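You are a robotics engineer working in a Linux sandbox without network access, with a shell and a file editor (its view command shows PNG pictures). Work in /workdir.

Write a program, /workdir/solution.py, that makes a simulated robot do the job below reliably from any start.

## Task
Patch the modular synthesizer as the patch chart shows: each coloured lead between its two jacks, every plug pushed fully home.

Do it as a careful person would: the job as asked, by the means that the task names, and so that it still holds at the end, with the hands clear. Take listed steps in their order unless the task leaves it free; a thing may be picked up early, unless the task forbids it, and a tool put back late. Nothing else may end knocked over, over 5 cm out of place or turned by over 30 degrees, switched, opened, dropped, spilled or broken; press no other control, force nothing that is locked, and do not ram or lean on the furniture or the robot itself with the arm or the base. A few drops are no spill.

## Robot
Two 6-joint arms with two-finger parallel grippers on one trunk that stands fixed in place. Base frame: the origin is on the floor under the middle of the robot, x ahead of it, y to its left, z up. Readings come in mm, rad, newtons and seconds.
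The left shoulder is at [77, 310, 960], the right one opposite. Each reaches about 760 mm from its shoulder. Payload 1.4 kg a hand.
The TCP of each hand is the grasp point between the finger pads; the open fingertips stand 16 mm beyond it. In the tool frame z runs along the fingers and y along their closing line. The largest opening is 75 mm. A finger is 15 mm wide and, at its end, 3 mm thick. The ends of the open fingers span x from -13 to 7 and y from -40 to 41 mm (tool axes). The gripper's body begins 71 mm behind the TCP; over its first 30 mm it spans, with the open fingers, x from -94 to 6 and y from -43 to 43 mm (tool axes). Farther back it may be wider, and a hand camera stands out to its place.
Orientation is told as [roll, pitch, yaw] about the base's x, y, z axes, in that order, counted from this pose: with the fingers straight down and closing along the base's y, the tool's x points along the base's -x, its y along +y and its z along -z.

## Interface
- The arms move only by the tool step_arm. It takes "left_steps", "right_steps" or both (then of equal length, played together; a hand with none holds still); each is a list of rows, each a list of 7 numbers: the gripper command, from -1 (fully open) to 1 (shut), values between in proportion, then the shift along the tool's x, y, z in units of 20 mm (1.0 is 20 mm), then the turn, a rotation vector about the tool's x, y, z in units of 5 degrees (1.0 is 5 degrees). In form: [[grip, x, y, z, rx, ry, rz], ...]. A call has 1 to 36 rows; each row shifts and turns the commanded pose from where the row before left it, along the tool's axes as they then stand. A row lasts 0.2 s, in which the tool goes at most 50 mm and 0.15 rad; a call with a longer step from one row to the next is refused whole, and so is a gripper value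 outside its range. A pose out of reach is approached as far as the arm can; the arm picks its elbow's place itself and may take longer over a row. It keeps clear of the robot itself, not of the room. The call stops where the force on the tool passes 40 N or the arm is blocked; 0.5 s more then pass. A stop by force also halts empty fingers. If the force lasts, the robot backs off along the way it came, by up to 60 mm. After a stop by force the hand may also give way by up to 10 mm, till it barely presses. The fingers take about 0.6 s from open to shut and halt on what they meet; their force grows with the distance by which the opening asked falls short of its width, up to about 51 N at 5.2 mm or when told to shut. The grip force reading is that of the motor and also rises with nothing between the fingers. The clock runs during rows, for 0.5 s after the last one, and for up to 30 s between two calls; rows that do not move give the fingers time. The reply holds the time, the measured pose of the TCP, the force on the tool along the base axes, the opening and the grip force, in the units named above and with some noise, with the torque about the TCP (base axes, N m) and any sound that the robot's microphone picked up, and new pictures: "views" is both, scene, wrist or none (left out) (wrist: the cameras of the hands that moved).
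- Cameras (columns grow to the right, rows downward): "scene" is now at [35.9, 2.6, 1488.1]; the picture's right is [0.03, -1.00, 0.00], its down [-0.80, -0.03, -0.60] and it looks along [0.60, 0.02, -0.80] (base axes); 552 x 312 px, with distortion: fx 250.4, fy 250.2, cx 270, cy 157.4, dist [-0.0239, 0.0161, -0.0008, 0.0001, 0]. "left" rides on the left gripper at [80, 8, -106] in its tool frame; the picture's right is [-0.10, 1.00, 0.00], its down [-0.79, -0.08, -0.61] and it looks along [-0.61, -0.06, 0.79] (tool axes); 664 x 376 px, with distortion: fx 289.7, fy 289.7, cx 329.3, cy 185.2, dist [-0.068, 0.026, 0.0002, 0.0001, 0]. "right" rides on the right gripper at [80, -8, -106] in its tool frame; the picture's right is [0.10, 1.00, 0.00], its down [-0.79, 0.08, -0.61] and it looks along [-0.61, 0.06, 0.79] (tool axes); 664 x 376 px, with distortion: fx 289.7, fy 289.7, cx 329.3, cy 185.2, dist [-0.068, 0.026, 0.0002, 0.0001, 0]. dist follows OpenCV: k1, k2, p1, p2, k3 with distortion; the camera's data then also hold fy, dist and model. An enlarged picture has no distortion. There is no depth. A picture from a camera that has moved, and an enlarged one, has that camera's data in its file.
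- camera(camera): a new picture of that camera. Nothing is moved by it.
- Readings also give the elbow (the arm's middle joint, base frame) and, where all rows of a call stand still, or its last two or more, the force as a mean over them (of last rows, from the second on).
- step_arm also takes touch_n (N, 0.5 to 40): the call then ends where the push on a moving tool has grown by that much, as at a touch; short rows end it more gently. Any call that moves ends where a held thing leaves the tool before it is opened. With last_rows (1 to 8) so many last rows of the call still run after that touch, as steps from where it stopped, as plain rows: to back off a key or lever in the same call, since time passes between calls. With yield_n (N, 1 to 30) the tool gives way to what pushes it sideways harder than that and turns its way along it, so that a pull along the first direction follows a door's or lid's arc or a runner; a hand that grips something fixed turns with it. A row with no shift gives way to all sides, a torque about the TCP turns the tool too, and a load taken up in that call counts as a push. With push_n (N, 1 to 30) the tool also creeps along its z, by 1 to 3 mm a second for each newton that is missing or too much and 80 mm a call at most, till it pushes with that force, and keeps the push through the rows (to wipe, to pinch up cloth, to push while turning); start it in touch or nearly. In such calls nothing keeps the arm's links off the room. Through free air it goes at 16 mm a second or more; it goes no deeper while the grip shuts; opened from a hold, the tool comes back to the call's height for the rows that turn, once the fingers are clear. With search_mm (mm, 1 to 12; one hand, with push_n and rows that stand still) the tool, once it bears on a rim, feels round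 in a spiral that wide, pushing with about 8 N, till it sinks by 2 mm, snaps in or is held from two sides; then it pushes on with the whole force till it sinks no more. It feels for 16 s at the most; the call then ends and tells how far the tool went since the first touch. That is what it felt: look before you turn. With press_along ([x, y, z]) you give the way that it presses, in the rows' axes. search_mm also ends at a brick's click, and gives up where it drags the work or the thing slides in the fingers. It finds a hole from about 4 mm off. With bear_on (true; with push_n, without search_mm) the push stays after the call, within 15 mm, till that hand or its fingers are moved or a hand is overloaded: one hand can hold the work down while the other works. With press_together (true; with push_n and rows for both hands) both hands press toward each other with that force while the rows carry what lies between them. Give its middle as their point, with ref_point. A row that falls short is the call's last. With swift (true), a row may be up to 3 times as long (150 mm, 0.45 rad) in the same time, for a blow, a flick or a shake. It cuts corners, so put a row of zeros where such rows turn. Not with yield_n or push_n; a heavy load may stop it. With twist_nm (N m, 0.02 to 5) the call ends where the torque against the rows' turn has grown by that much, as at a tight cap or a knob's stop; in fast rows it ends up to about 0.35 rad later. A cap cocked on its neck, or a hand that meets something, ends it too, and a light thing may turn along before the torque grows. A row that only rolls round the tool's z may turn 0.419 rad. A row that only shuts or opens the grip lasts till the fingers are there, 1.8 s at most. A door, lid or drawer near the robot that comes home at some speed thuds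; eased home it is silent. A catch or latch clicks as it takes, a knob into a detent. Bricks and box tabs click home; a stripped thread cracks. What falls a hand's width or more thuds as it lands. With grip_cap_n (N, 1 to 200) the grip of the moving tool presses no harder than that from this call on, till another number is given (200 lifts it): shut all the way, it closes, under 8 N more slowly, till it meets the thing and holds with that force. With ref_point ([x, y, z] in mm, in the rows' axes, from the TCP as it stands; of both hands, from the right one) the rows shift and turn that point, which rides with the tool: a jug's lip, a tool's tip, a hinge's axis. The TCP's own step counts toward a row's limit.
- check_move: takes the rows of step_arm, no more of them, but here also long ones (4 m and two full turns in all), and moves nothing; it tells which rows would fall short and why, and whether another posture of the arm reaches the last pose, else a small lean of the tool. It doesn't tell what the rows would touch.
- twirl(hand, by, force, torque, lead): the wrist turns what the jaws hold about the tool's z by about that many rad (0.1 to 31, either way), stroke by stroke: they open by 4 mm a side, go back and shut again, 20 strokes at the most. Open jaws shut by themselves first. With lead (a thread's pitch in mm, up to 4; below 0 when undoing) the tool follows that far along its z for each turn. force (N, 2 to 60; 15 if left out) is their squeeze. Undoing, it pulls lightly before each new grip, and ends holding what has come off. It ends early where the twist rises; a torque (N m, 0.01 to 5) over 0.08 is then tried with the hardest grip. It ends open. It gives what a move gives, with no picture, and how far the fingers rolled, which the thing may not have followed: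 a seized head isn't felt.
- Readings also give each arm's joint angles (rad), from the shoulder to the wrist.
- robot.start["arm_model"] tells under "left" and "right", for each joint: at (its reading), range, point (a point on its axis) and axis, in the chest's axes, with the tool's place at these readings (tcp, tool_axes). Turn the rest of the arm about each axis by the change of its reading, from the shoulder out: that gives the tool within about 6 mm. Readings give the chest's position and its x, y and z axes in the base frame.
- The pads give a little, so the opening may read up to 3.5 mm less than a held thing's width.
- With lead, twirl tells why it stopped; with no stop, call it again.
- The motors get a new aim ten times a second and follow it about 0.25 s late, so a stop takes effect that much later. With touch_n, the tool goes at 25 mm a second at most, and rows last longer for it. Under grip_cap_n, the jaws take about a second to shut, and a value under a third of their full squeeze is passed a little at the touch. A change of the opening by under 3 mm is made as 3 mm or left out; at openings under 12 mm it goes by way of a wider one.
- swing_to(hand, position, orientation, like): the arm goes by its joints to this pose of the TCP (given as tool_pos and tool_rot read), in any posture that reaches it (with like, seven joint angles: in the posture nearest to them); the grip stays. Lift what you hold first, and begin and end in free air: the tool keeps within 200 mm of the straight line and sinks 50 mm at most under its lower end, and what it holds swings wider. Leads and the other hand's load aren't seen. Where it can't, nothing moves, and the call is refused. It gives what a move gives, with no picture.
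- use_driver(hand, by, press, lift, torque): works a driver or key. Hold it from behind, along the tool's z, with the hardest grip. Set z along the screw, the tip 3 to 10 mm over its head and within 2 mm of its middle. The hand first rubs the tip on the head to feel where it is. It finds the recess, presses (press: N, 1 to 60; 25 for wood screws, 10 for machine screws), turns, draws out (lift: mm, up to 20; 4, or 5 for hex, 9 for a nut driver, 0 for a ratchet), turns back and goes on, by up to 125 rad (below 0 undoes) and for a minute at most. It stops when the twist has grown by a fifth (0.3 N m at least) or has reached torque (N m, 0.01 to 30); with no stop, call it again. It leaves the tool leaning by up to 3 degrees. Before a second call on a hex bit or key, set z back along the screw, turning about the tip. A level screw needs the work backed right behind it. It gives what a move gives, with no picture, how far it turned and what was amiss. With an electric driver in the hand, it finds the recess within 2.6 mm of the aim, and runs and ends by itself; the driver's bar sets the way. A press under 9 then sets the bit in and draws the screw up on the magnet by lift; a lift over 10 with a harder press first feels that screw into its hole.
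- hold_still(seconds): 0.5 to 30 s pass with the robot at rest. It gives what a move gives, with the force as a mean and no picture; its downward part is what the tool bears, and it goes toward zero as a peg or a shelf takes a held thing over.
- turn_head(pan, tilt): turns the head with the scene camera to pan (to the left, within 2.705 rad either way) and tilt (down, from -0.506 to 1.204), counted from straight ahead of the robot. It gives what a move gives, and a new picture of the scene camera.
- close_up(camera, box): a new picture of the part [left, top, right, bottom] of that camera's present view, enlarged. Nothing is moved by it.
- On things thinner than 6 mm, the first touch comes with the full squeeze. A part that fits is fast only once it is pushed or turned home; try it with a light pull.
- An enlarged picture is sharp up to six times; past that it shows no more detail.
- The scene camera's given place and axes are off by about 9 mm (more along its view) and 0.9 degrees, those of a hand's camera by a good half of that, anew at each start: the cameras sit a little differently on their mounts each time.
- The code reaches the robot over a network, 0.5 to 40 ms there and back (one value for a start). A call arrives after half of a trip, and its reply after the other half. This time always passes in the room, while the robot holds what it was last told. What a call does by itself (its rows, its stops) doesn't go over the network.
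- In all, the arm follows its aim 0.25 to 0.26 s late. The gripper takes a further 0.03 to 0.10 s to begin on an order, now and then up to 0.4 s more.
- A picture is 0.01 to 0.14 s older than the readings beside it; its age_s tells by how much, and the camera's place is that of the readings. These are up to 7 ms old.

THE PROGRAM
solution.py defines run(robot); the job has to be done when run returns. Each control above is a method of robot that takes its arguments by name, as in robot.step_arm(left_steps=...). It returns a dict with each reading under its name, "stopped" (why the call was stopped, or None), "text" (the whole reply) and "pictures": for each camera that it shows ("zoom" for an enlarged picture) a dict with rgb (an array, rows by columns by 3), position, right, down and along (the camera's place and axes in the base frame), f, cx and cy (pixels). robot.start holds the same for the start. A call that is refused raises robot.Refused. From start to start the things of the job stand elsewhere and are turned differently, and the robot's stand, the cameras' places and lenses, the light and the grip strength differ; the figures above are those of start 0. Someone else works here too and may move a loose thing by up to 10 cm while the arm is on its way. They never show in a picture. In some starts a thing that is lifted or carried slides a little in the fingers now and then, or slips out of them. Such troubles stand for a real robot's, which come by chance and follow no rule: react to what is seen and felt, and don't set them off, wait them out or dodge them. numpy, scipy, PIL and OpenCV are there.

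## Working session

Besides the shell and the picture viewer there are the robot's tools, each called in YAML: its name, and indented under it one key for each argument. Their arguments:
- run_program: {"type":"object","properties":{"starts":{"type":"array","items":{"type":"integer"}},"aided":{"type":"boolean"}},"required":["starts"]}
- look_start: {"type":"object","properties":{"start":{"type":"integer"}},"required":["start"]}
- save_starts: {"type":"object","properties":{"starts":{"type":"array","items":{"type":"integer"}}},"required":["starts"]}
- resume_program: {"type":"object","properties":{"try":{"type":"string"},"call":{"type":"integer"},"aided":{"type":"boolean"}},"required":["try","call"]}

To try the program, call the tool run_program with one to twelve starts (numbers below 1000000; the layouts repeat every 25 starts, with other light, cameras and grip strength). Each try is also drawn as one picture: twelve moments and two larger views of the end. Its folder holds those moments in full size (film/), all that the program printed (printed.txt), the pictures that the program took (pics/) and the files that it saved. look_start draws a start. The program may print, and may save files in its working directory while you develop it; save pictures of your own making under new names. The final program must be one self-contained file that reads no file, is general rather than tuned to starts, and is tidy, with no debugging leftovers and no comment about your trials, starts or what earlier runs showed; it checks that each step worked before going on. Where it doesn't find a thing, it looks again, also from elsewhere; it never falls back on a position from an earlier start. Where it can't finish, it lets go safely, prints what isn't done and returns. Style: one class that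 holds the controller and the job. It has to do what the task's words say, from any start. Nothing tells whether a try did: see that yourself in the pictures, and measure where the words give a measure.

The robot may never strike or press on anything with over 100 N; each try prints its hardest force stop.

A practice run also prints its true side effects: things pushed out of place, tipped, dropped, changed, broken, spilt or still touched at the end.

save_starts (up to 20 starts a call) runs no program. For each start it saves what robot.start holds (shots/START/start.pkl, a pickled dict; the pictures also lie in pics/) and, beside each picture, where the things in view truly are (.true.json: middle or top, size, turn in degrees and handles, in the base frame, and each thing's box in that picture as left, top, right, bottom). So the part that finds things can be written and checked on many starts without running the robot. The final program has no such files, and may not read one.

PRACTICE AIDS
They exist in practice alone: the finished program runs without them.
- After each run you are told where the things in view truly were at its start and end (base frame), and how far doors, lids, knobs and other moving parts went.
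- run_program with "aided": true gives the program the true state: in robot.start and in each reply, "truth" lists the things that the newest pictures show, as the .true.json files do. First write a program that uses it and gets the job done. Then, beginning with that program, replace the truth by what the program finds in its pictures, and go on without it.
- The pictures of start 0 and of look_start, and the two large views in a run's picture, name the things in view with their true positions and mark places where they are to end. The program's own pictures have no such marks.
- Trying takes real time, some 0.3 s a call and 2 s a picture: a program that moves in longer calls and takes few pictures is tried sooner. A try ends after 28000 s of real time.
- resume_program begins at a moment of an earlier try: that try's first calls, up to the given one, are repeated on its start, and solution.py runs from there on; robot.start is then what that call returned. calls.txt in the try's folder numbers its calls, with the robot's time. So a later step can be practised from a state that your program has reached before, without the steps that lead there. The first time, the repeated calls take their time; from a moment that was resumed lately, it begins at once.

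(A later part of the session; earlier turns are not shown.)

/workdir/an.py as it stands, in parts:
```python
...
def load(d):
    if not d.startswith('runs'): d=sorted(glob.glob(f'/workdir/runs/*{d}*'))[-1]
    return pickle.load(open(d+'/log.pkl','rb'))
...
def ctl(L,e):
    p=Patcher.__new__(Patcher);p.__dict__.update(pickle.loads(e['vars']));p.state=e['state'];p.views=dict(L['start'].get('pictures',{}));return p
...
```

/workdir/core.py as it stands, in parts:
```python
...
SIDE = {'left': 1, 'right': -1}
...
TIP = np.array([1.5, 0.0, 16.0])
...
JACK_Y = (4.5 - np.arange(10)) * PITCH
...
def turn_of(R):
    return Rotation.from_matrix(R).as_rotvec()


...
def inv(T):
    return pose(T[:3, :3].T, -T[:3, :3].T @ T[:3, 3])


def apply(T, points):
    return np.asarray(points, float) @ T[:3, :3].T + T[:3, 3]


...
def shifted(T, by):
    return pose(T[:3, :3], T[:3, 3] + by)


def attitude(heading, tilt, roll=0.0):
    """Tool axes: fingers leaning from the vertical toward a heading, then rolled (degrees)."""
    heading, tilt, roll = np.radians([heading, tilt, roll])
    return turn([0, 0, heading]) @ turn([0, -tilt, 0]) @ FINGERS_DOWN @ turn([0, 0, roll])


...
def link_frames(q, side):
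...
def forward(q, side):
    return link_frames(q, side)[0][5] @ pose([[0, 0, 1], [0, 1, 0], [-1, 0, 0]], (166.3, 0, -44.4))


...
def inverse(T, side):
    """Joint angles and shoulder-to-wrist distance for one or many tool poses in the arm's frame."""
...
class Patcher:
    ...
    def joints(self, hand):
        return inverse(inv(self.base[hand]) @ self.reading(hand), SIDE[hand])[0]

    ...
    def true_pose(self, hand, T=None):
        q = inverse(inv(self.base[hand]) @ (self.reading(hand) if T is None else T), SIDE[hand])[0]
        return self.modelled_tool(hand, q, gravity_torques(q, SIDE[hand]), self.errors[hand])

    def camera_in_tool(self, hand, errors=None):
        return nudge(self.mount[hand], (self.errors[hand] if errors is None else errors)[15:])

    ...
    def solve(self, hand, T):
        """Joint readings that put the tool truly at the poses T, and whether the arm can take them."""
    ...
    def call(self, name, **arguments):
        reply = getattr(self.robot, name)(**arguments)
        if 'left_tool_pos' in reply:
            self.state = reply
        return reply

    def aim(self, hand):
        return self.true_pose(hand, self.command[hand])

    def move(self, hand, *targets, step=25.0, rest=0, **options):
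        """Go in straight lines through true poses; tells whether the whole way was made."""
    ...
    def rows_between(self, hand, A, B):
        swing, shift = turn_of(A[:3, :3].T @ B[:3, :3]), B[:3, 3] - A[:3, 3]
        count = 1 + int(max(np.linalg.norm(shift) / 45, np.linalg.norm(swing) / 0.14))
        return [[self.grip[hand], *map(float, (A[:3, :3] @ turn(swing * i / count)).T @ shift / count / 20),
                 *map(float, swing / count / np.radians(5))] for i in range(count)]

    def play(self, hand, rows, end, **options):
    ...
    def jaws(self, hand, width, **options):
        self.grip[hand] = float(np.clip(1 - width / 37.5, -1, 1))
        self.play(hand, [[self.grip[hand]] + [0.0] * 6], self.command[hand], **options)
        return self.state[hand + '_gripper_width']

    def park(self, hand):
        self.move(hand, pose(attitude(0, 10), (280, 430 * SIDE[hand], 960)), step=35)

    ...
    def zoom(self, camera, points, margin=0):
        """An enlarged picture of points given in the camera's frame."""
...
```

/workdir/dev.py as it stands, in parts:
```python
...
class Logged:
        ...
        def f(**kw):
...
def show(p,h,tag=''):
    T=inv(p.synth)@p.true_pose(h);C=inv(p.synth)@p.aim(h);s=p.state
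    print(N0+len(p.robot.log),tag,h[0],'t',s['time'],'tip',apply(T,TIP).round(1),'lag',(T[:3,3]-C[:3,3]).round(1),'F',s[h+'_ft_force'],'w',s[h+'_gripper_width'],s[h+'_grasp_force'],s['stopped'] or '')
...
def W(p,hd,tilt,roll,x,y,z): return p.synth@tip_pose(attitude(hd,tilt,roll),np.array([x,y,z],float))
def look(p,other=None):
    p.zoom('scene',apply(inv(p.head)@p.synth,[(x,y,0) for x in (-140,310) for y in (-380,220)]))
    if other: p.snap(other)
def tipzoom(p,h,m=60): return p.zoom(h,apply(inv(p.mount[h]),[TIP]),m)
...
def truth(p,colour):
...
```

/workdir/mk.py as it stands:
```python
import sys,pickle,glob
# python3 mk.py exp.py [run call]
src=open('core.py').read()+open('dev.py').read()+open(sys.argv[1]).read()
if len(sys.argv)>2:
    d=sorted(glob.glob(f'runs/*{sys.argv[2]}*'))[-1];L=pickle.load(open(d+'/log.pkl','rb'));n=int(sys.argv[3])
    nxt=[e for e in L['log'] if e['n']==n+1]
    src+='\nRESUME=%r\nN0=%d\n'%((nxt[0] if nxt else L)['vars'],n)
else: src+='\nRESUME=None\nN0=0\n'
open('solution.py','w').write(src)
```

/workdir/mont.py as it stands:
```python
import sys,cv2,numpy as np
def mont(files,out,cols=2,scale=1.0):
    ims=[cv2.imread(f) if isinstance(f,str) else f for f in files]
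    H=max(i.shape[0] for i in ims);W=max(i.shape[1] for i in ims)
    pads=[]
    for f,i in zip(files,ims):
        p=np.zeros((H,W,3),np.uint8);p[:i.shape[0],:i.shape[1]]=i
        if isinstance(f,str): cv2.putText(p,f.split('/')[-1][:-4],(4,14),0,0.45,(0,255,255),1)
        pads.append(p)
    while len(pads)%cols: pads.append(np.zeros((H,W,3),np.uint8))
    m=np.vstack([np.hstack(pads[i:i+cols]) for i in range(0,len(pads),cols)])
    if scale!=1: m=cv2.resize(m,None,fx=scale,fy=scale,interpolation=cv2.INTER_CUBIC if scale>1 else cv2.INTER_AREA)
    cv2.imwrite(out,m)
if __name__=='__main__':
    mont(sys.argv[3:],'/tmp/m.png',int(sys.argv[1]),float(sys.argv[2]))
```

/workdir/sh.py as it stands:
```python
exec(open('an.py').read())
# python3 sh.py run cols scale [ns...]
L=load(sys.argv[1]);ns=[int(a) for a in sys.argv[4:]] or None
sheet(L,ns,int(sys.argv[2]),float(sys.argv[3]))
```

View /tmp/m.png

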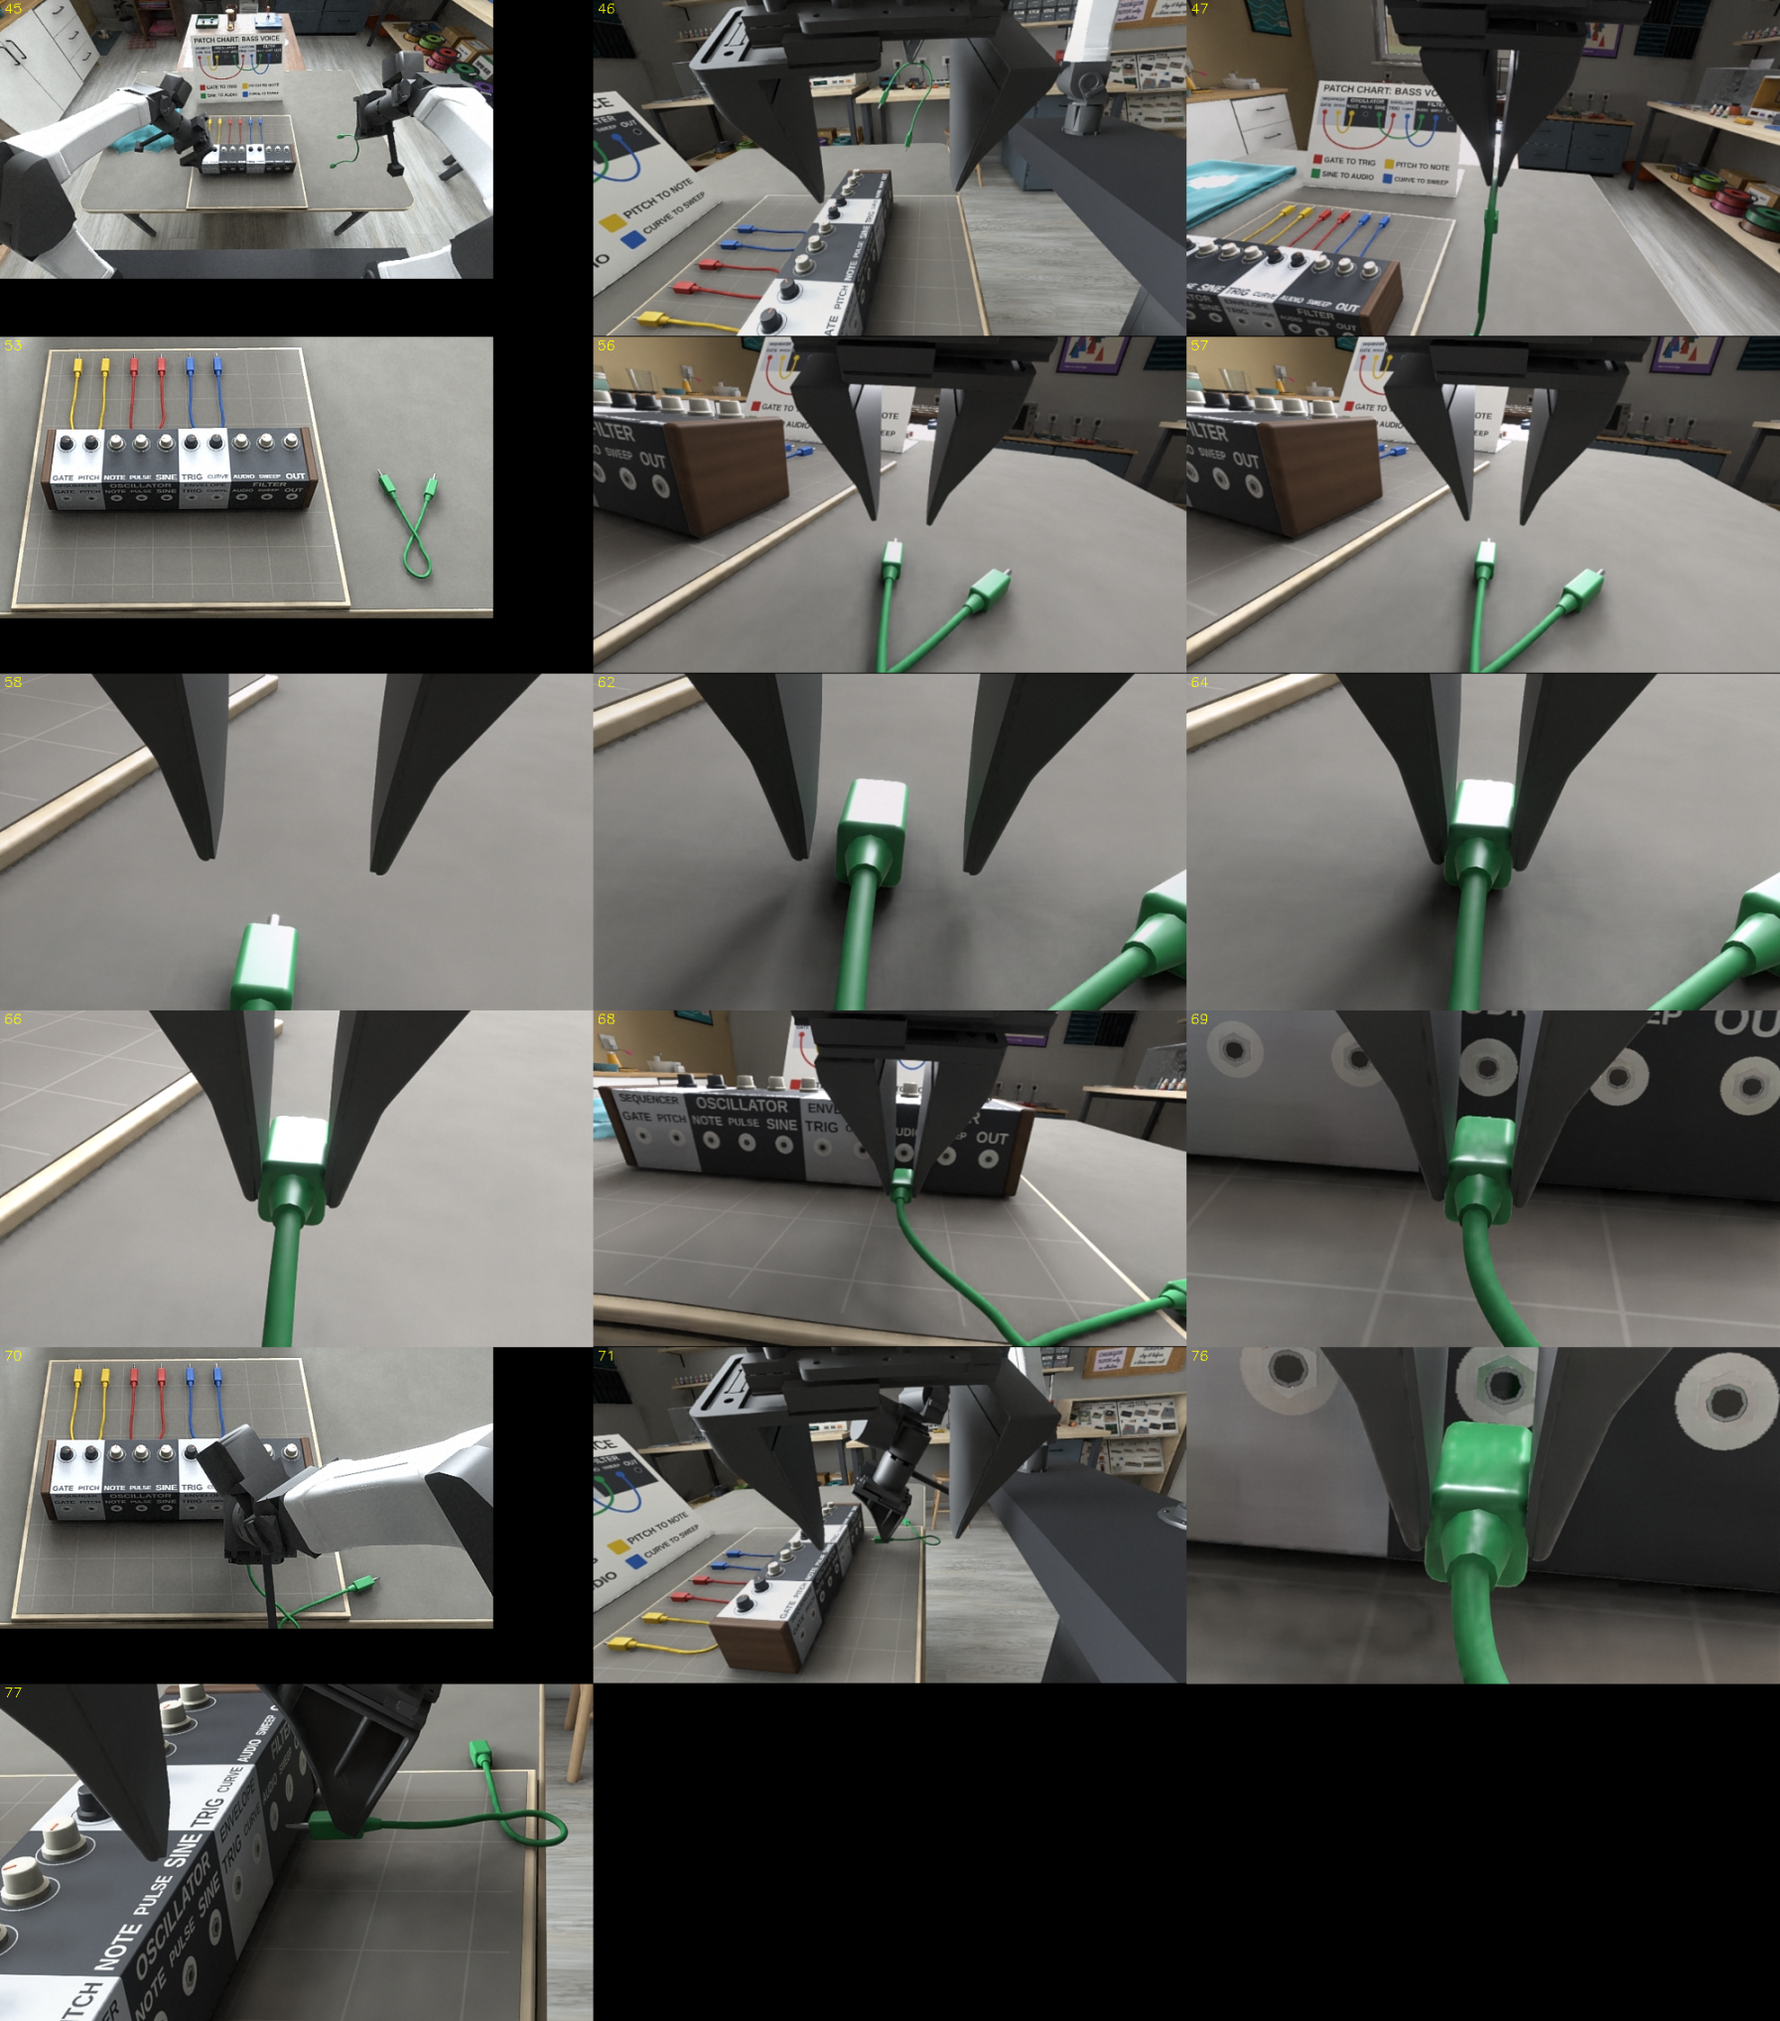

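```bash
cd /workdir && cat > e8.py <<'E'
def job(p):
    h='right';y=JACK_Y[7]
    def side(): p.zoom('left',apply(inv(p.true_pose('left')@p.camera_in_tool('left'))@p.synth,[(-15,y,30)]),20)
    for i in range(14):
        ok=p.move(h,shifted(p.aim(h),p.synth[:3,0]*2.5),rest=2);show(p,h)
        if not ok: print(p.state['text']);break
        if i in(3,7): side();truth(p,'green')
    print(p.state['text'])
    side();tipzoom(p,h,40);truth(p,'green')
    p.move(h,shifted(p.true_pose(h),p.synth[:3,0]*1),rest=2);show(p,h)
    p.jaws(h,22);show(p,h)
    p.move(h,shifted(p.aim(h),[-5,0,45]));side();tipzoom(p,h,60)
    p.park(h);look(p);truth(p,'green')
E
python3 mk.py e8.py 010 77
```

```text
(no output)
```

resume_program:
  try: "010_start0"
  call: 77
  aided: true

```text
start 0: the program ran to its end; ended at 100 s after 28 calls; force stops 0; side effects: none; picture: runs/011_start0/film.png
truly, at the start (base frame, mm): red patch lead middle [625.0, 25.0, 752.0]; patch plug middle [710.0, 47.0, 755.0], turned -90.0 degrees; patch plug middle [710.0, 3.0, 755.0], turned -90.0 degrees; yellow patch lead middle [625.0, 115.0, 752.0]; patch plug middle [710.0, 137.0, 755.0], turned -90.0 degrees; patch plug middle [710.0, 93.0, 755.0], turned -90.0 degrees; green patch lead middle [625.0, -155.0, 752.0]; patch plug middle [710.0, -133.0, 755.0], turned -90.0 degrees; patch plug middle [710.0, -177.0, 755.0], turned -90.0 degrees; blue patch lead middle [625.0, -65.0, 752.0]; patch plug middle [710.0, -43.0, 755.0], turned -90.0 degrees; patch plug middle [710.0, -87.0, 755.0], turned -90.0 degrees; modular synthesizer middle [492.0, -20.0, 791.0], turned -90.0 degrees; synthesizer work board middle [535.0, -20.0, 744.0], turned -90.0 degrees
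truly, at the end (base frame, mm): red patch lead middle [625.0, 25.0, 752.0]; patch plug middle [710.0, 47.0, 755.0], turned -90.0 degrees; patch plug middle [710.0, 3.0, 755.0], turned -90.0 degrees; yellow patch lead middle [625.0, 115.0, 752.0]; patch plug middle [711.0, 137.0, 755.0], turned -90.0 degrees; patch plug middle [711.0, 93.0, 755.0], turned -90.0 degrees; green patch lead middle [341.0, -157.0, 753.0]; patch plug middle [351.0, -256.0, 748.0], turned -172.0 degrees; patch plug middle [424.0, -105.0, 755.0], turned -62.0 degrees; blue patch lead middle [625.0, -65.0, 752.0]; patch plug middle [710.0, -43.0, 755.0], turned -90.0 degrees; patch plug middle [710.0, -87.0, 755.0], turned -90.0 degrees; modular synthesizer middle [493.0, -20.0, 791.0], turned -90.0 degrees; synthesizer work board middle [535.0, -20.0, 744.0], turned -90.0 degrees
 [-7.2 -0.9 -0.5] F [-3.8, -2.0, 1.4] w 11.1 50.9 
87  r t 84.9 tip [-33.6 -84.7  24.5] lag [-9.5 -1.4 -2.2] F [-3.9, -0.6, 0.5] w 11.1 51.0 
88  r t 86.0 tip [-33.4 -84.8  24.7] lag [-11.7  -1.4  -1.9] F [-4.4, -0.4, 0.2] w 11.1 50.7 
89  r t 87.2 tip [-33.4 -84.7  23.2] lag [-14.1  -1.3  -3.4] F [-5.3, -0.8, 0.7] w 11.1 50.7 
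green [[-143.0, -110.0, 2.0], [-147.0, -124.0, 4.0], [-103.0, -212.0, 2.0], [-50.0, -83.0, 27.0]]
  plug [-100. -236.   -1.] hd -82.0 tilt 82
  plug [-26. -83.  25.] hd 1.0 tilt 86
91  r t 88.3 tip [-33.1 -84.7  22.3] lag [-16.1  -1.3  -4.2] F [-4.4, -0.9, 0.8] w 11.1 51.3 
92  r t 89.5 tip [-33.2 -85.6  20.9] lag [-18.5  -2.2  -5.5] F [-4.6, -0.2, 0.5] w 11.1 51.1 
93  r t 90.6 tip [-33.  -85.5  19.2] lag [-20.6  -2.   -7.1] F [-5.5, -0.5, 0.8] w 11.1 50.9 
94  r t 91.8 tip [-32.8 -85.5  19.5] lag [-22.9  -2.   -6.8] F [-5.8, -1.1, 1.3] w 11.1 51.0 
95  r t 92.9 tip [-32.8 -85.4  19.4] lag [-25.2  -1.9  -6.9] F [-6.3, -1.2, 1.6] w 11.1 50.8 
96  r t 94.1 tip [-32.8 -85.4  17.3] lag [-27.6  -1.9  -8.9] F [-6.7, -1.0, 1.1] w 11.1 51.3 
time: 94.1
left_tool_pos: [329.4, 200.0, 958.4]
left_tool_rot: [0.0, -0.522, -1.391]
left_ft_force: [1.1, 0.0, 0.0]
left_mean force: [0.89, -0.63, 0.28]
left_moment: [-0.03, 0.05, 0.02]
left_gripper_width: 75.0
left_grasp_force: 0.0
left_joint angles: [0.211, -0.073, 0.0, 1.988, 1.012, 1.091, -1.127]
left_elbow: [61.0, 300.1, 1222.9]
right_tool_pos: [414.1, -114.6, 776.0]
right_tool_rot: [-0.061, -0.368, 0.014]
right_ft_force: [-6.7, -1.0, 1.1]
right_mean force: [-8.08, -2.22, 1.58]
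right_moment: [-0.01, -0.07, -0.05]
right_gripper_width: 11.1
right_grasp_force: 51.3
right_joint angles: [0.527, 0.607, 0.0, 1.885, 0.353, 1.803, 0.489]
right_elbow: [208.1, -214.0, 1177.1]
right joints allow a turn about the tool's z of: [1.571, -2.618]
chest position: [-0.0, 0.1, 959.8]
chest axes: [[1.0, 0.0, 0.0001], [0.0, 1.0, 0.0], [-0.0001, 0.0, 1.0]]
head pan, tilt: [0.002, 0.92]
green [[-144.0, -111.0, 2.0], [-148.0, -125.0, 4.0], [-103.0, -213.0, 2.0], [-49.0, -85.0, 22.0]]
  plug [-100. -236.   -1.] hd -82.0 tilt 82
  plug [-26. -84.  19.] hd 1.0 tilt 83
99  r t 95.5 tip [-33.6 -85.5  17. ] lag [-1.7  0.  -0.2] F [-2.9, -0.9, -0.5] w 11.1 51.9 
100  r t 96.5 tip [-33.5 -85.   17.1] lag [-1.6  0.4 -0.1] F [-1.7, -0.9, 1.3] w 22.0 0.0 
green [[-145.0, -111.0, 4.0], [-151.0, -125.0, 6.0], [-103.0, -213.0, 2.0], [-48.0, -96.0, 7.0]]
  plug [-100. -236.   -1.] hd -82.0 tilt 82
  plug [-27. -85.   6.] hd 28.0 tilt 88
```

```bash
cd /workdir && cat runs/011*/printed.txt | head -24; python3 sh.py 011 3 0.9
```

```text
81  r t 79.1 tip [-36.6 -83.   28.1] lag [-0.7  0.2  1.1] F [-1.4, -0.3, 0.8] w 11.1 50.7 
82  r t 80.2 tip [-33.9 -83.7  27.4] lag [-0.4 -0.4  0.4] F [-2.5, -1.3, 0.1] w 11.1 51.2 
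83  r t 81.4 tip [-33.7 -83.8  27.2] lag [-2.7 -0.5  0.2] F [-2.0, -0.9, 0.6] w 11.1 50.8 
84  r t 82.5 tip [-33.8 -84.3  26.2] lag [-4.9 -1.  -0.6] F [-3.2, -0.9, -0.1] w 11.1 51.4 
green [[-142.0, -110.0, 2.0], [-147.0, -124.0, 4.0], [-103.0, -212.0, 2.0], [-50.0, -83.0, 29.0]]
  plug [ -99. -236.   -1.] hd -82.0 tilt 82
  plug [-26. -83.  28.] hd 0.0 tilt 87
86  r t 83.7 tip [-33.6 -84.2  26.3] lag [-7.2 -0.9 -0.5] F [-3.8, -2.0, 1.4] w 11.1 50.9 
87  r t 84.9 tip [-33.6 -84.7  24.5] lag [-9.5 -1.4 -2.2] F [-3.9, -0.6, 0.5] w 11.1 51.0 
88  r t 86.0 tip [-33.4 -84.8  24.7] lag [-11.7  -1.4  -1.9] F [-4.4, -0.4, 0.2] w 11.1 50.7 
89  r t 87.2 tip [-33.4 -84.7  23.2] lag [-14.1  -1.3  -3.4] F [-5.3, -0.8, 0.7] w 11.1 50.7 
green [[-143.0, -110.0, 2.0], [-147.0, -124.0, 4.0], [-103.0, -212.0, 2.0], [-50.0, -83.0, 27.0]]
  plug [-100. -236.   -1.] hd -82.0 tilt 82
  plug [-26. -83.  25.] hd 1.0 tilt 86
91  r t 88.3 tip [-33.1 -84.7  22.3] lag [-16.1  -1.3  -4.2] F [-4.4, -0.9, 0.8] w 11.1 51.3 
92  r t 89.5 tip [-33.2 -85.6  20.9] lag [-18.5  -2.2  -5.5] F [-4.6, -0.2, 0.5] w 11.1 51.1 
93  r t 90.6 tip [-33.  -85.5  19.2] lag [-20.6  -2.   -7.1] F [-5.5, -0.5, 0.8] w 11.1 50.9 
94  r t 91.8 tip [-32.8 -85.5  19.5] lag [-22.9  -2.   -6.8] F [-5.8, -1.1, 1.3] w 11.1 51.0 
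95  r t 92.9 tip [-32.8 -85.4  19.4] lag [-25.2  -1.9  -6.9] F [-6.3, -1.2, 1.6] w 11.1 50.8 
96  r t 94.1 tip [-32.8 -85.4  17.3] lag [-27.6  -1.9  -8.9] F [-6.7, -1.0, 1.1] w 11.1 51.3 
time: 94.1
left_tool_pos: [329.4, 200.0, 958.4]
left_tool_rot: [0.0, -0.522, -1.391]
left_ft_force: [1.1, 0.0, 0.0]
```

View /tmp/m.png

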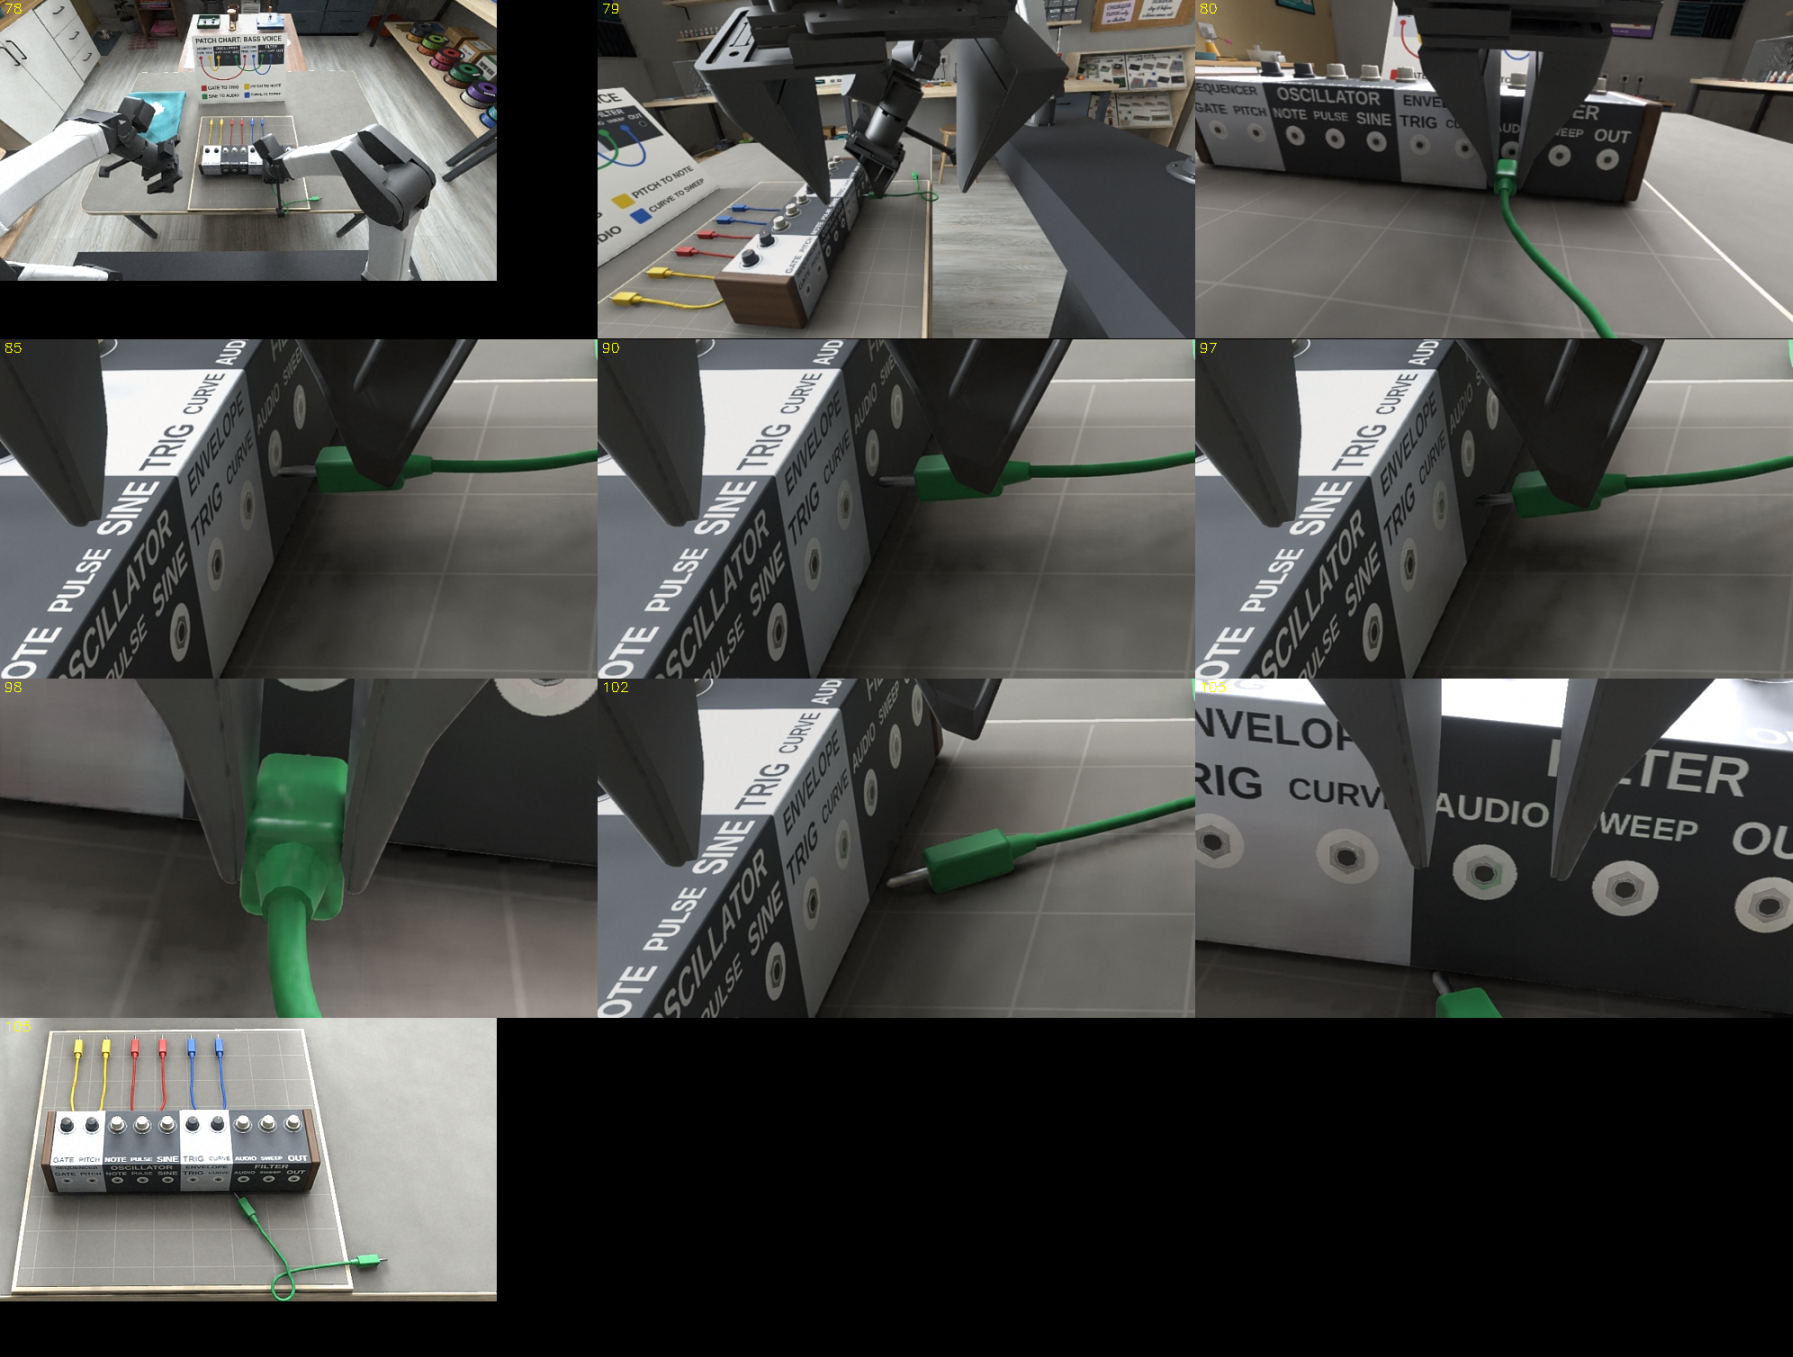

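```bash
cd /workdir && cat > /tmp/a.py <<'E'
exec(open('an.py').read())
rows=[]
for r in ('008','009','010','011'):
    L=load(r);log=L['log']
    for i,e in enumerate(log):
        if e['name']!='step_arm' or 'right_steps' not in e['kw']: continue
        p=ctl(L,log[i+1] if i+1<len(log) else L);p.state=e['state'];h='right'
        q=p.joints(h);qc=inverse(inv(p.base[h])@p.command[h],-1)[0]
        fr,ax=link_frames(q,-1);T=forward(q,-1)
        F=np.array(e['state'].get('right_mean force',e['state']['right_ft_force']));M=np.array(e['state']['right_moment'])
        tau=np.array([a@(np.cross(T[:3,3]-f[:3,3],F)/1000+M) for f,a in zip(fr,ax)])
        rows.append(np.r_[qc-q,tau])
        if r=='011': print(e['n'],np.degrees(qc-q),tau)
A=np.array(rows)
for j in range(6):
    k=np.polyfit(A[:,j],-A[:,6+j],1);print(j,k,np.std(np.polyval(k,A[:,j])+A[:,6+j]),np.abs(A[:,6+j]).max())
E
python3 /tmp/a.py
```

```text
81 [-0.22  0.4  -0.51  0.46 -0.36 -0.04] [ 0.    0.42  1.31  0.81  0.01 -0.09]
82 [-0.14  0.23 -0.39  0.37 -0.39  0.  ] [ 0.03  0.64  1.67  1.   -0.   -0.05]
83 [-0.25  0.41 -0.64  0.16 -0.31 -0.06] [ 0.07  0.43  1.38  0.81  0.02 -0.03]
84 [-0.18  0.31 -0.41 -0.74  0.11 -0.05] [ 0.29  0.54  2.06  1.29 -0.07 -0.11]
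86 [-0.34  0.42 -0.41 -1.29  0.13 -0.18] [ 0.32  0.49  1.77  1.12 -0.08 -0.08]
87 [-0.32  0.42 -0.78 -1.25  0.37 -0.32] [ 0.36  0.61  1.53  0.88 -0.1   0.03]
88 [-0.41  0.54 -0.72 -1.93  0.53 -0.34] [ 0.35  0.62  1.95  1.2  -0.1  -0.05]
89 [-0.52  0.48 -0.93 -2.03  0.67 -0.35] [ 0.46  0.49  2.02  1.31 -0.15 -0.07]
91 [-0.54  0.34 -0.7  -2.75  0.95 -0.28] [ 0.62  0.54  2.17  1.4  -0.21 -0.07]
92 [-0.49  0.37 -0.99 -2.92  1.23 -0.19] [ 0.7   0.68  2.6   1.69 -0.27 -0.06]
93 [-0.59  0.17 -0.96 -3.27  1.35 -0.27] [ 0.92  0.49  2.3   1.52 -0.34 -0.05]
94 [-0.66  0.36 -1.09 -3.68  1.53 -0.28] [ 0.98  0.66  2.48  1.61 -0.36 -0.04]
95 [-0.89  0.53 -1.35 -3.89  1.33 -0.48] [ 0.83  0.58  2.25  1.46 -0.35  0.01]
96 [-0.98  0.25 -1.26 -4.36  1.45 -0.56] [ 0.66  0.83  2.83  1.85 -0.23 -0.06]
99 [-0.08 -0.02  0.07 -0.47  0.09 -0.03] [ 0.09  0.05  0.46  0.3  -0.06 -0.03]
100 [-0.12 -0.05  0.17 -0.53  0.08 -0.07] [-0.    0.12  0.64  0.46 -0.04 -0.04]
101 [ 0.14 -0.89  0.6   0.04  0.15  0.24] [-0.14  0.77  0.69  0.16 -0.01 -0.  ]
104 [ 0.45  0.86 -0.82  0.55  0.1   0.11] [ 0.24  0.44  1.26  0.66 -0.2   0.16]
0 [36.35 -0.13] 0.2421464009019868 0.9776599999999996
1 [-7.41 -0.08] 0.6277575414710244 1.891708598141934
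2 [43.87 -0.54] 1.0655750094843335 2.8280845356108144
3 [ 7.31 -0.25] 0.9102139301614246 2.7010724003753817
4 [6.86 0.05] 0.11426173243763339 0.3621544102090759
5 [3.01 0.01] 0.0733430927541991 0.18395863818956615
```

```bash
cd /workdir && cat > /tmp/a.py <<'E'
exec(open('an.py').read())
prev=None
for r in ('008','010'):
    L=load(r);log=L['log']
    for i,e in enumerate(log):
        if e['name']!='step_arm' or 'right_steps' not in e['kw']: continue
        p=ctl(L,log[i+1] if i+1<len(log) else L);p.state=e['state'];h='right'
        q=p.joints(h);qc=inverse(inv(p.base[h])@p.command[h],-1)[0]
        if prev is not None: print(e['n'],len(e['kw']['right_steps']),'moved',np.degrees(q-prev),'lag',np.degrees(qc-q))
        prev=q
E
python3 /tmp/a.py
```

```text
5 11 moved [ 63.79  21.86 -10.32  -2.97   4.92  63.43] lag [ 0.39  0.7  -0.57 -0.03 -0.35  0.38]
7 1 moved [ 0.16  0.52 -0.69  0.25 -0.19  0.04] lag [ 0.23  0.18  0.13 -0.28 -0.16  0.34]
8 5 moved [  3.98  -1.36   3.23 -21.29  14.88   1.65] lag [ 0.56 -0.24  0.83 -0.91  0.58  0.26]
10 6 moved [  6.52  22.96 -14.46  -6.29   6.75   7.02] lag [ 0.1   0.06  0.01 -0.41  0.21  0.  ]
12 9 moved [-24.5   -7.98  -5.73   7.75 -26.89 -53.74] lag [-0.32 -0.27  0.23 -0.14 -0.36 -0.61]
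14 7 moved [  3.01 -15.16  40.31 -25.06  17.51  33.26] lag [ 0.76  0.03 -0.01  0.1   0.52  0.79]
16 10 moved [-51.8  -17.02 -15.89  51.56 -16.14 -48.11] lag [-0.09  0.32 -0.96  0.93 -0.18 -0.41]
18 1 moved [-0.29  0.13 -0.36  0.32 -0.28 -0.58] lag [ 0.2   0.19 -0.59  0.61  0.09  0.17]
19 22 moved [ 40.21  73.47 -78.6   -9.17   3.73  24.77] lag [-0.23 -1.86  3.08 -3.29 -0.44 -0.31]
21 3 moved [-0.01  0.13  4.56 -6.53 -0.03 -0.  ] lag [-0.22 -0.98  2.86 -2.12 -0.41 -0.31]
23 3 moved [ 0.   -0.5   1.22 -1.18 -0.05 -0.1 ] lag [-0.22 -0.24  2.07 -1.61 -0.37 -0.21]
24 3 moved [-0.02  0.06  0.77 -0.83 -0.01 -0.01] lag [-0.2  -0.03  1.68 -1.43 -0.36 -0.19]
25 3 moved [-0.04  0.31  0.32 -0.46 -0.01 -0.04] lag [-0.17 -0.13  1.62 -1.44 -0.35 -0.16]
26 3 moved [ 0.03  0.23  0.38 -0.73  0.01  0.03] lag [-0.2  -0.14  1.47 -1.17 -0.36 -0.19]
27 3 moved [-0.06  0.13  0.18 -0.42 -0.03 -0.06] lag [-0.13 -0.03  1.51 -1.21 -0.33 -0.13]
28 3 moved [ 0.02 -0.37  1.06 -0.8   0.03  0.07] lag [-0.15  0.58  0.66 -0.85 -0.36 -0.2 ]
29 3 moved [ 0.02  0.32 -0.69  0.48 -0.01 -0.04] lag [-0.17 -0.22  0.93 -0.44 -0.35 -0.16]
31 1 moved [-0.09 -0.8   1.63 -0.99 -0.28  0.03] lag [-0.08  0.59 -0.7   0.56 -0.07 -0.19]
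33 6 moved [ -0.02   2.47 -14.12  15.43   0.02  -0.15] lag [-0.07 -3.38  2.29 -2.26 -0.09 -0.04]
37 11 moved [ -4.32 -33.66  33.01 -10.77  -2.74  -3.24] lag [-0.23 -0.91 -0.74  0.04 -0.44 -0.18]
41 17 moved [-11.53 -39.14  37.15   5.36   1.57   2.49] lag [ 0.1  -0.46  0.17  0.42  0.47  0.26]
49 23 moved [ -1.59  23.89  35.8  -55.5    0.26  -1.22] lag [-0.09  0.71  0.17  0.17 -0.22 -0.31]
50 1 moved [-0.07  0.02 -0.03  0.07 -1.06 -0.23] lag [-0.02  0.69  0.21  0.09  0.84 -0.08]
51 4 moved [ -0.06 -13.5   -6.04  20.74   0.16  -0.09] lag [ 0.04 -0.48 -0.08  0.32  0.67  0.  ]
52 6 moved [-22.55 -12.86 -16.18  45.06  -1.71 -22.32] lag [ 0.29 -0.02 -1.01  0.84  0.23  0.28]
54 1 moved [-0.05 -0.04 -0.3   0.29  0.11  0.07] lag [ 0.34  0.02 -0.7   0.56  0.13  0.21]
55 15 moved [ 24.21  32.4    2.85 -55.89  -4.23  11.56] lag [ 0.09  0.42  0.08 -0.04 -0.02  0.11]
59 4 moved [-0.01  4.33  1.32 -5.41 -0.   -0.04] lag [ 0.1   0.35 -0.14  0.02 -0.02  0.15]
60 1 moved [ 0.04  0.19  0.11 -0.43  0.05  0.05] lag [ 0.16  0.49 -0.11 -0.03 -0.01  0.19]
61 1 moved [ 0.02  0.3   0.01 -0.18 -0.02 -0.  ] lag [ 0.23  0.34  0.05 -0.17  0.05  0.26]
63 1 moved [ 0.09 -0.03  0.19 -0.35  0.05  0.11] lag [ 0.14  0.36 -0.13  0.19 -0.    0.16]
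65 6 moved [ 0.03 -6.03 -1.98  8.55 -0.03 -0.03] lag [-0.09 -0.39 -0.44  0.7  -0.07  0.02]
67 20 moved [37.54 -5.63 11.29 -3.1  24.74 45.45] lag [ 0.44  0.51 -0.57  0.56  0.38  0.62]
72 1 moved [-0.19  1.91 -2.47  0.6   0.07 -0.05] lag [ 0.11  0.25 -0.45  0.51  0.09  0.19]
73 1 moved [-0.51  0.69 -1.57  0.7  -0.03 -0.5 ] lag [-0.24  0.32 -0.44  0.39 -0.26 -0.11]
74 1 moved [-0.52  0.59 -0.75  0.02 -0.19 -0.5 ] lag [-0.31  0.35 -0.57  0.48 -0.33 -0.16]
75 1 moved [-0.43  0.66 -0.98  0.2  -0.15 -0.51] lag [-0.27  0.27 -0.64  0.64 -0.34 -0.01]
```

```bash
cd /workdir && cat >> dev.py <<'E'
STIFF=np.array([80.,80,80,10,10,10])
def press(p,h,T,F,rest=1,n=1,**kw):
    q=p.solve(h,T)[0];fr,ax=link_frames(q,SIDE[h]);at=apply(forward(q,SIDE[h]),TIP+[-15,0,6])
    F=p.base[h][:3,:3].T@F
    tau=np.array([a@np.cross(at-f[:3,3],F)/1000 for f,a in zip(fr,ax)])
    end=p.base[h]@forward(q+tau/STIFF,SIDE[h])
    rows=p.rows_between(h,p.command[h],end)+[[p.grip[h]]+[0.]*6]*rest
    return p.play(h,rows,end,**kw)
def extra(p):
    for l in p.state['text'].split('\n'):
        if not l.startswith(('left','right_','chest','head','time','right joints')): print('  >',l)
E
cat > e9.py <<'E'
def job(p):
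    h='right';y=JACK_Y[7];X=p.synth[:3,0]
    def side(): p.zoom('left',apply(inv(p.true_pose('left')@p.camera_in_tool('left'))@p.synth,[(-15,y,30)]),20);truth(p,'green')
    def sh(t=''):
        show(p,h,t);print('   rot',np.degrees(turn_of((inv(p.synth)@p.true_pose(h))[:3,:3]@attitude(0,30).T)));extra(p)
    for x in (-37,-35,-33.5):
        T=W(p,0,30,0,x,y+.5,30.3);err=T[:3,3]-p.true_pose(h)[:3,3]
        p.move(h,shifted(p.aim(h),err));sh()
    side()
    for F in (1,2,4,6,9,12,15):
        T=W(p,0,30,0,apply(inv(p.synth)@p.true_pose(h),TIP)[0],y+.5,30)
        press(p,h,T,X*F,rest=2);sh(f'F{F}')
        if F in(4,15): side()
    for F in (0,-2,-4,-6,-9,-12):
        x=apply(inv(p.synth)@p.true_pose(h),TIP)[0]
        if x<-35: break
        press(p,h,W(p,0,30,0,x,y+.5,30),X*F,rest=1);sh(f'F{F}')
    p.move(h,W(p,0,30,0,-50,y,30));p.move(h,W(p,0,30,0,-38,y+2,28));sh();side()
    p.call('step_arm',right_steps=[[1.,0,0,0,0,0,0]]*3,push_n=15,search_mm=5,press_along=[-.866,0,.5]);sh('search');side()
E
python3 mk.py e9.py 010 77
```

```text
(no output)
```

resume_program:
  try: "010_start0"
  call: 77
  aided: true

```text
start 0: the program ran to its end; ended at 115 s after 27 calls; force stops 0; side effects: patch green b is still touched; picture: runs/012_start0/film.png
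truly, at the start (base frame, mm): red patch lead middle [625.0, 25.0, 752.0]; patch plug middle [710.0, 47.0, 755.0], turned -90.0 degrees; patch plug middle [710.0, 3.0, 755.0], turned -90.0 degrees; yellow patch lead middle [625.0, 115.0, 752.0]; patch plug middle [710.0, 137.0, 755.0], turned -90.0 degrees; patch plug middle [710.0, 93.0, 755.0], turned -90.0 degrees; green patch lead middle [625.0, -155.0, 752.0]; patch plug middle [710.0, -133.0, 755.0], turned -90.0 degrees; patch plug middle [710.0, -177.0, 755.0], turned -90.0 degrees; blue patch lead middle [625.0, -65.0, 752.0]; patch plug middle [710.0, -43.0, 755.0], turned -90.0 degrees; patch plug middle [710.0, -87.0, 755.0], turned -90.0 degrees; modular synthesizer middle [492.0, -20.0, 791.0], turned -90.0 degrees; synthesizer work board middle [535.0, -20.0, 744.0], turned -90.0 degrees
truly, at the end (base frame, mm): red patch lead middle [625.0, 25.0, 752.0]; patch plug middle [711.0, 47.0, 755.0], turned -90.0 degrees; patch plug middle [711.0, 3.0, 755.0], turned -90.0 degrees; yellow patch lead middle [625.0, 115.0, 752.0]; patch plug middle [711.0, 137.0, 755.0], turned -90.0 degrees; patch plug middle [711.0, 93.0, 755.0], turned -90.0 degrees; green patch lead middle [349.0, -150.0, 763.0]; patch plug middle [348.0, -256.0, 748.0], turned 179.0 degrees; patch plug middle [434.0, -107.0, 784.0], turned -88.0 degrees; blue patch lead middle [625.0, -65.0, 752.0]; patch plug middle [711.0, -43.0, 755.0], turned -90.0 degrees; patch plug middle [711.0, -87.0, 755.0], turned -90.0 degrees; modular synthesizer middle [493.0, -23.0, 791.0], turned -90.0 degrees; synthesizer work board middle [535.0, -20.0, 744.0], turned -90.0 degrees
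.0 tilt 82
  plug [-23. -82.  34.] hd 0.0 tilt 89
89 F6 r t 84.9 tip [-27.9 -82.5  32.8] lag [-39.9  -8.4 -22.5] F [-6.8, -1.5, -1.5] w 11.1 50.3 
   rot [-0.26 -0.81 -0.39]
90 F9 r t 86.0 tip [-23.7 -81.7  32.5] lag [-57.5 -10.3 -37.9] F [-10.8, -1.2, -0.5] w 11.1 51.5 
   rot [ 0.08 -1.17 -0.48]
91 F12 r t 87.2 tip [-21.6 -81.3  33.1] lag [-78.5 -11.7 -54.2] F [-15.3, -0.7, -0.1] w 11.1 50.9 
   rot [ 0.09 -0.91 -0.04]
92 F15 r t 88.9 tip [ -4.9 -89.2  31.4] lag [0. 0. 0.] F [-0.8, -0.4, -1.4] w 11.2 50.4 stopped in row 3 (right hand): the arm was blocked; the commanded pose is now the measured one
   rot [-0.68 -3.03  0.78]
  > stops so far: 1
  > stopped in row 3 (right hand): the arm was blocked; the commanded pose is now the measured one
green [[-135.0, -87.0, 6.0], [-133.0, -196.0, 2.0], [-133.0, -196.0, 2.0], [-40.0, -79.0, 34.0]]
  plug [-136.79 -219.25   -1.  ] hd 85.0 tilt 82
  plug [-16.3  -81.23  34.  ] hd 2.0 tilt 90
94 F0 r t 89.9 tip [ -5.5 -87.9  31.9] lag [-0.9 -5.6  1.8] F [-3.2, -3.0, 1.5] w 11.2 51.5 
   rot [-1.64 -0.72  0.84]
  > stops so far: 1
95 F-2 r t 90.8 tip [ -6.7 -87.4  32.1] lag [13.3 -2.2  9.2] F [-2.5, -3.6, 0.9] w 11.2 50.7 
   rot [-1.65 -0.62  1.07]
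  > stops so far: 1
96 F-4 r t 91.8 tip [ -7.3 -87.6  31.8] lag [28.6  0.8 15.2] F [2.7, -2.9, 0.9] w 11.1 51.4 
   rot [-1.91 -0.33  1.11]
  > stops so far: 1
97 F-6 r t 92.7 tip [ -8.8 -88.7  31.5] lag [42.8  3.3 20.5] F [4.2, -4.9, 2.3] w 11.1 50.9 
   rot [-2.22 -0.06  1.18]
  > stops so far: 1
98 F-9 r t 93.6 tip [-10.  -89.8  31. ] lag [65.6  7.9 26.6] F [7.0, -4.1, 2.8] w 11.1 51.4 
   rot [-2.58  0.34  1.18]
  > stops so far: 1
99 F-12 r t 94.6 tip [-16.5 -90.3  31.2] lag [83.2 13.5 31.6] F [11.0, -3.0, 5.5] w 11.1 51.0 
   rot [-2.31  1.03  0.41]
  > stops so far: 1
101  r t 96.7 tip [-26.9 -84.   30.7] lag [10.5 -3.2  2.4] F [-3.1, -3.5, 1.0] w 11.1 51.9 
   rot [-0.15 -2.39 -1.92]
  > stops so far: 1
green [[-132.0, -104.0, 2.0], [-138.0, -118.0, 4.0], [-102.0, -209.0, 2.0], [-40.0, -81.0, 33.0]]
  plug [-103. -233.   -1.] hd 89.0 tilt 82
  plug [-17. -82.  34.] hd -2.0 tilt 91
103 search r t 114.9 tip [-22.5 -86.5  33.8] lag [19.1 -5.5  7. ] F [-12.6, -1.6, -0.1] w 10.8 51.2 
   rot [-2.25 13.45  1.5 ]
  > the right tool went since the first touch: [3.9, -1.6, 1.9]
  > stops so far: 1
green [[-134.0, -104.0, 6.0], [-139.0, -118.0, 8.0], [-103.0, -209.0, 2.0], [-41.0, -84.0, 37.0]]
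  plug [-103. -233.   -1.] hd 89.0 tilt 82
  plug [-17. -84.  35.] hd 2.0 tilt 86
```

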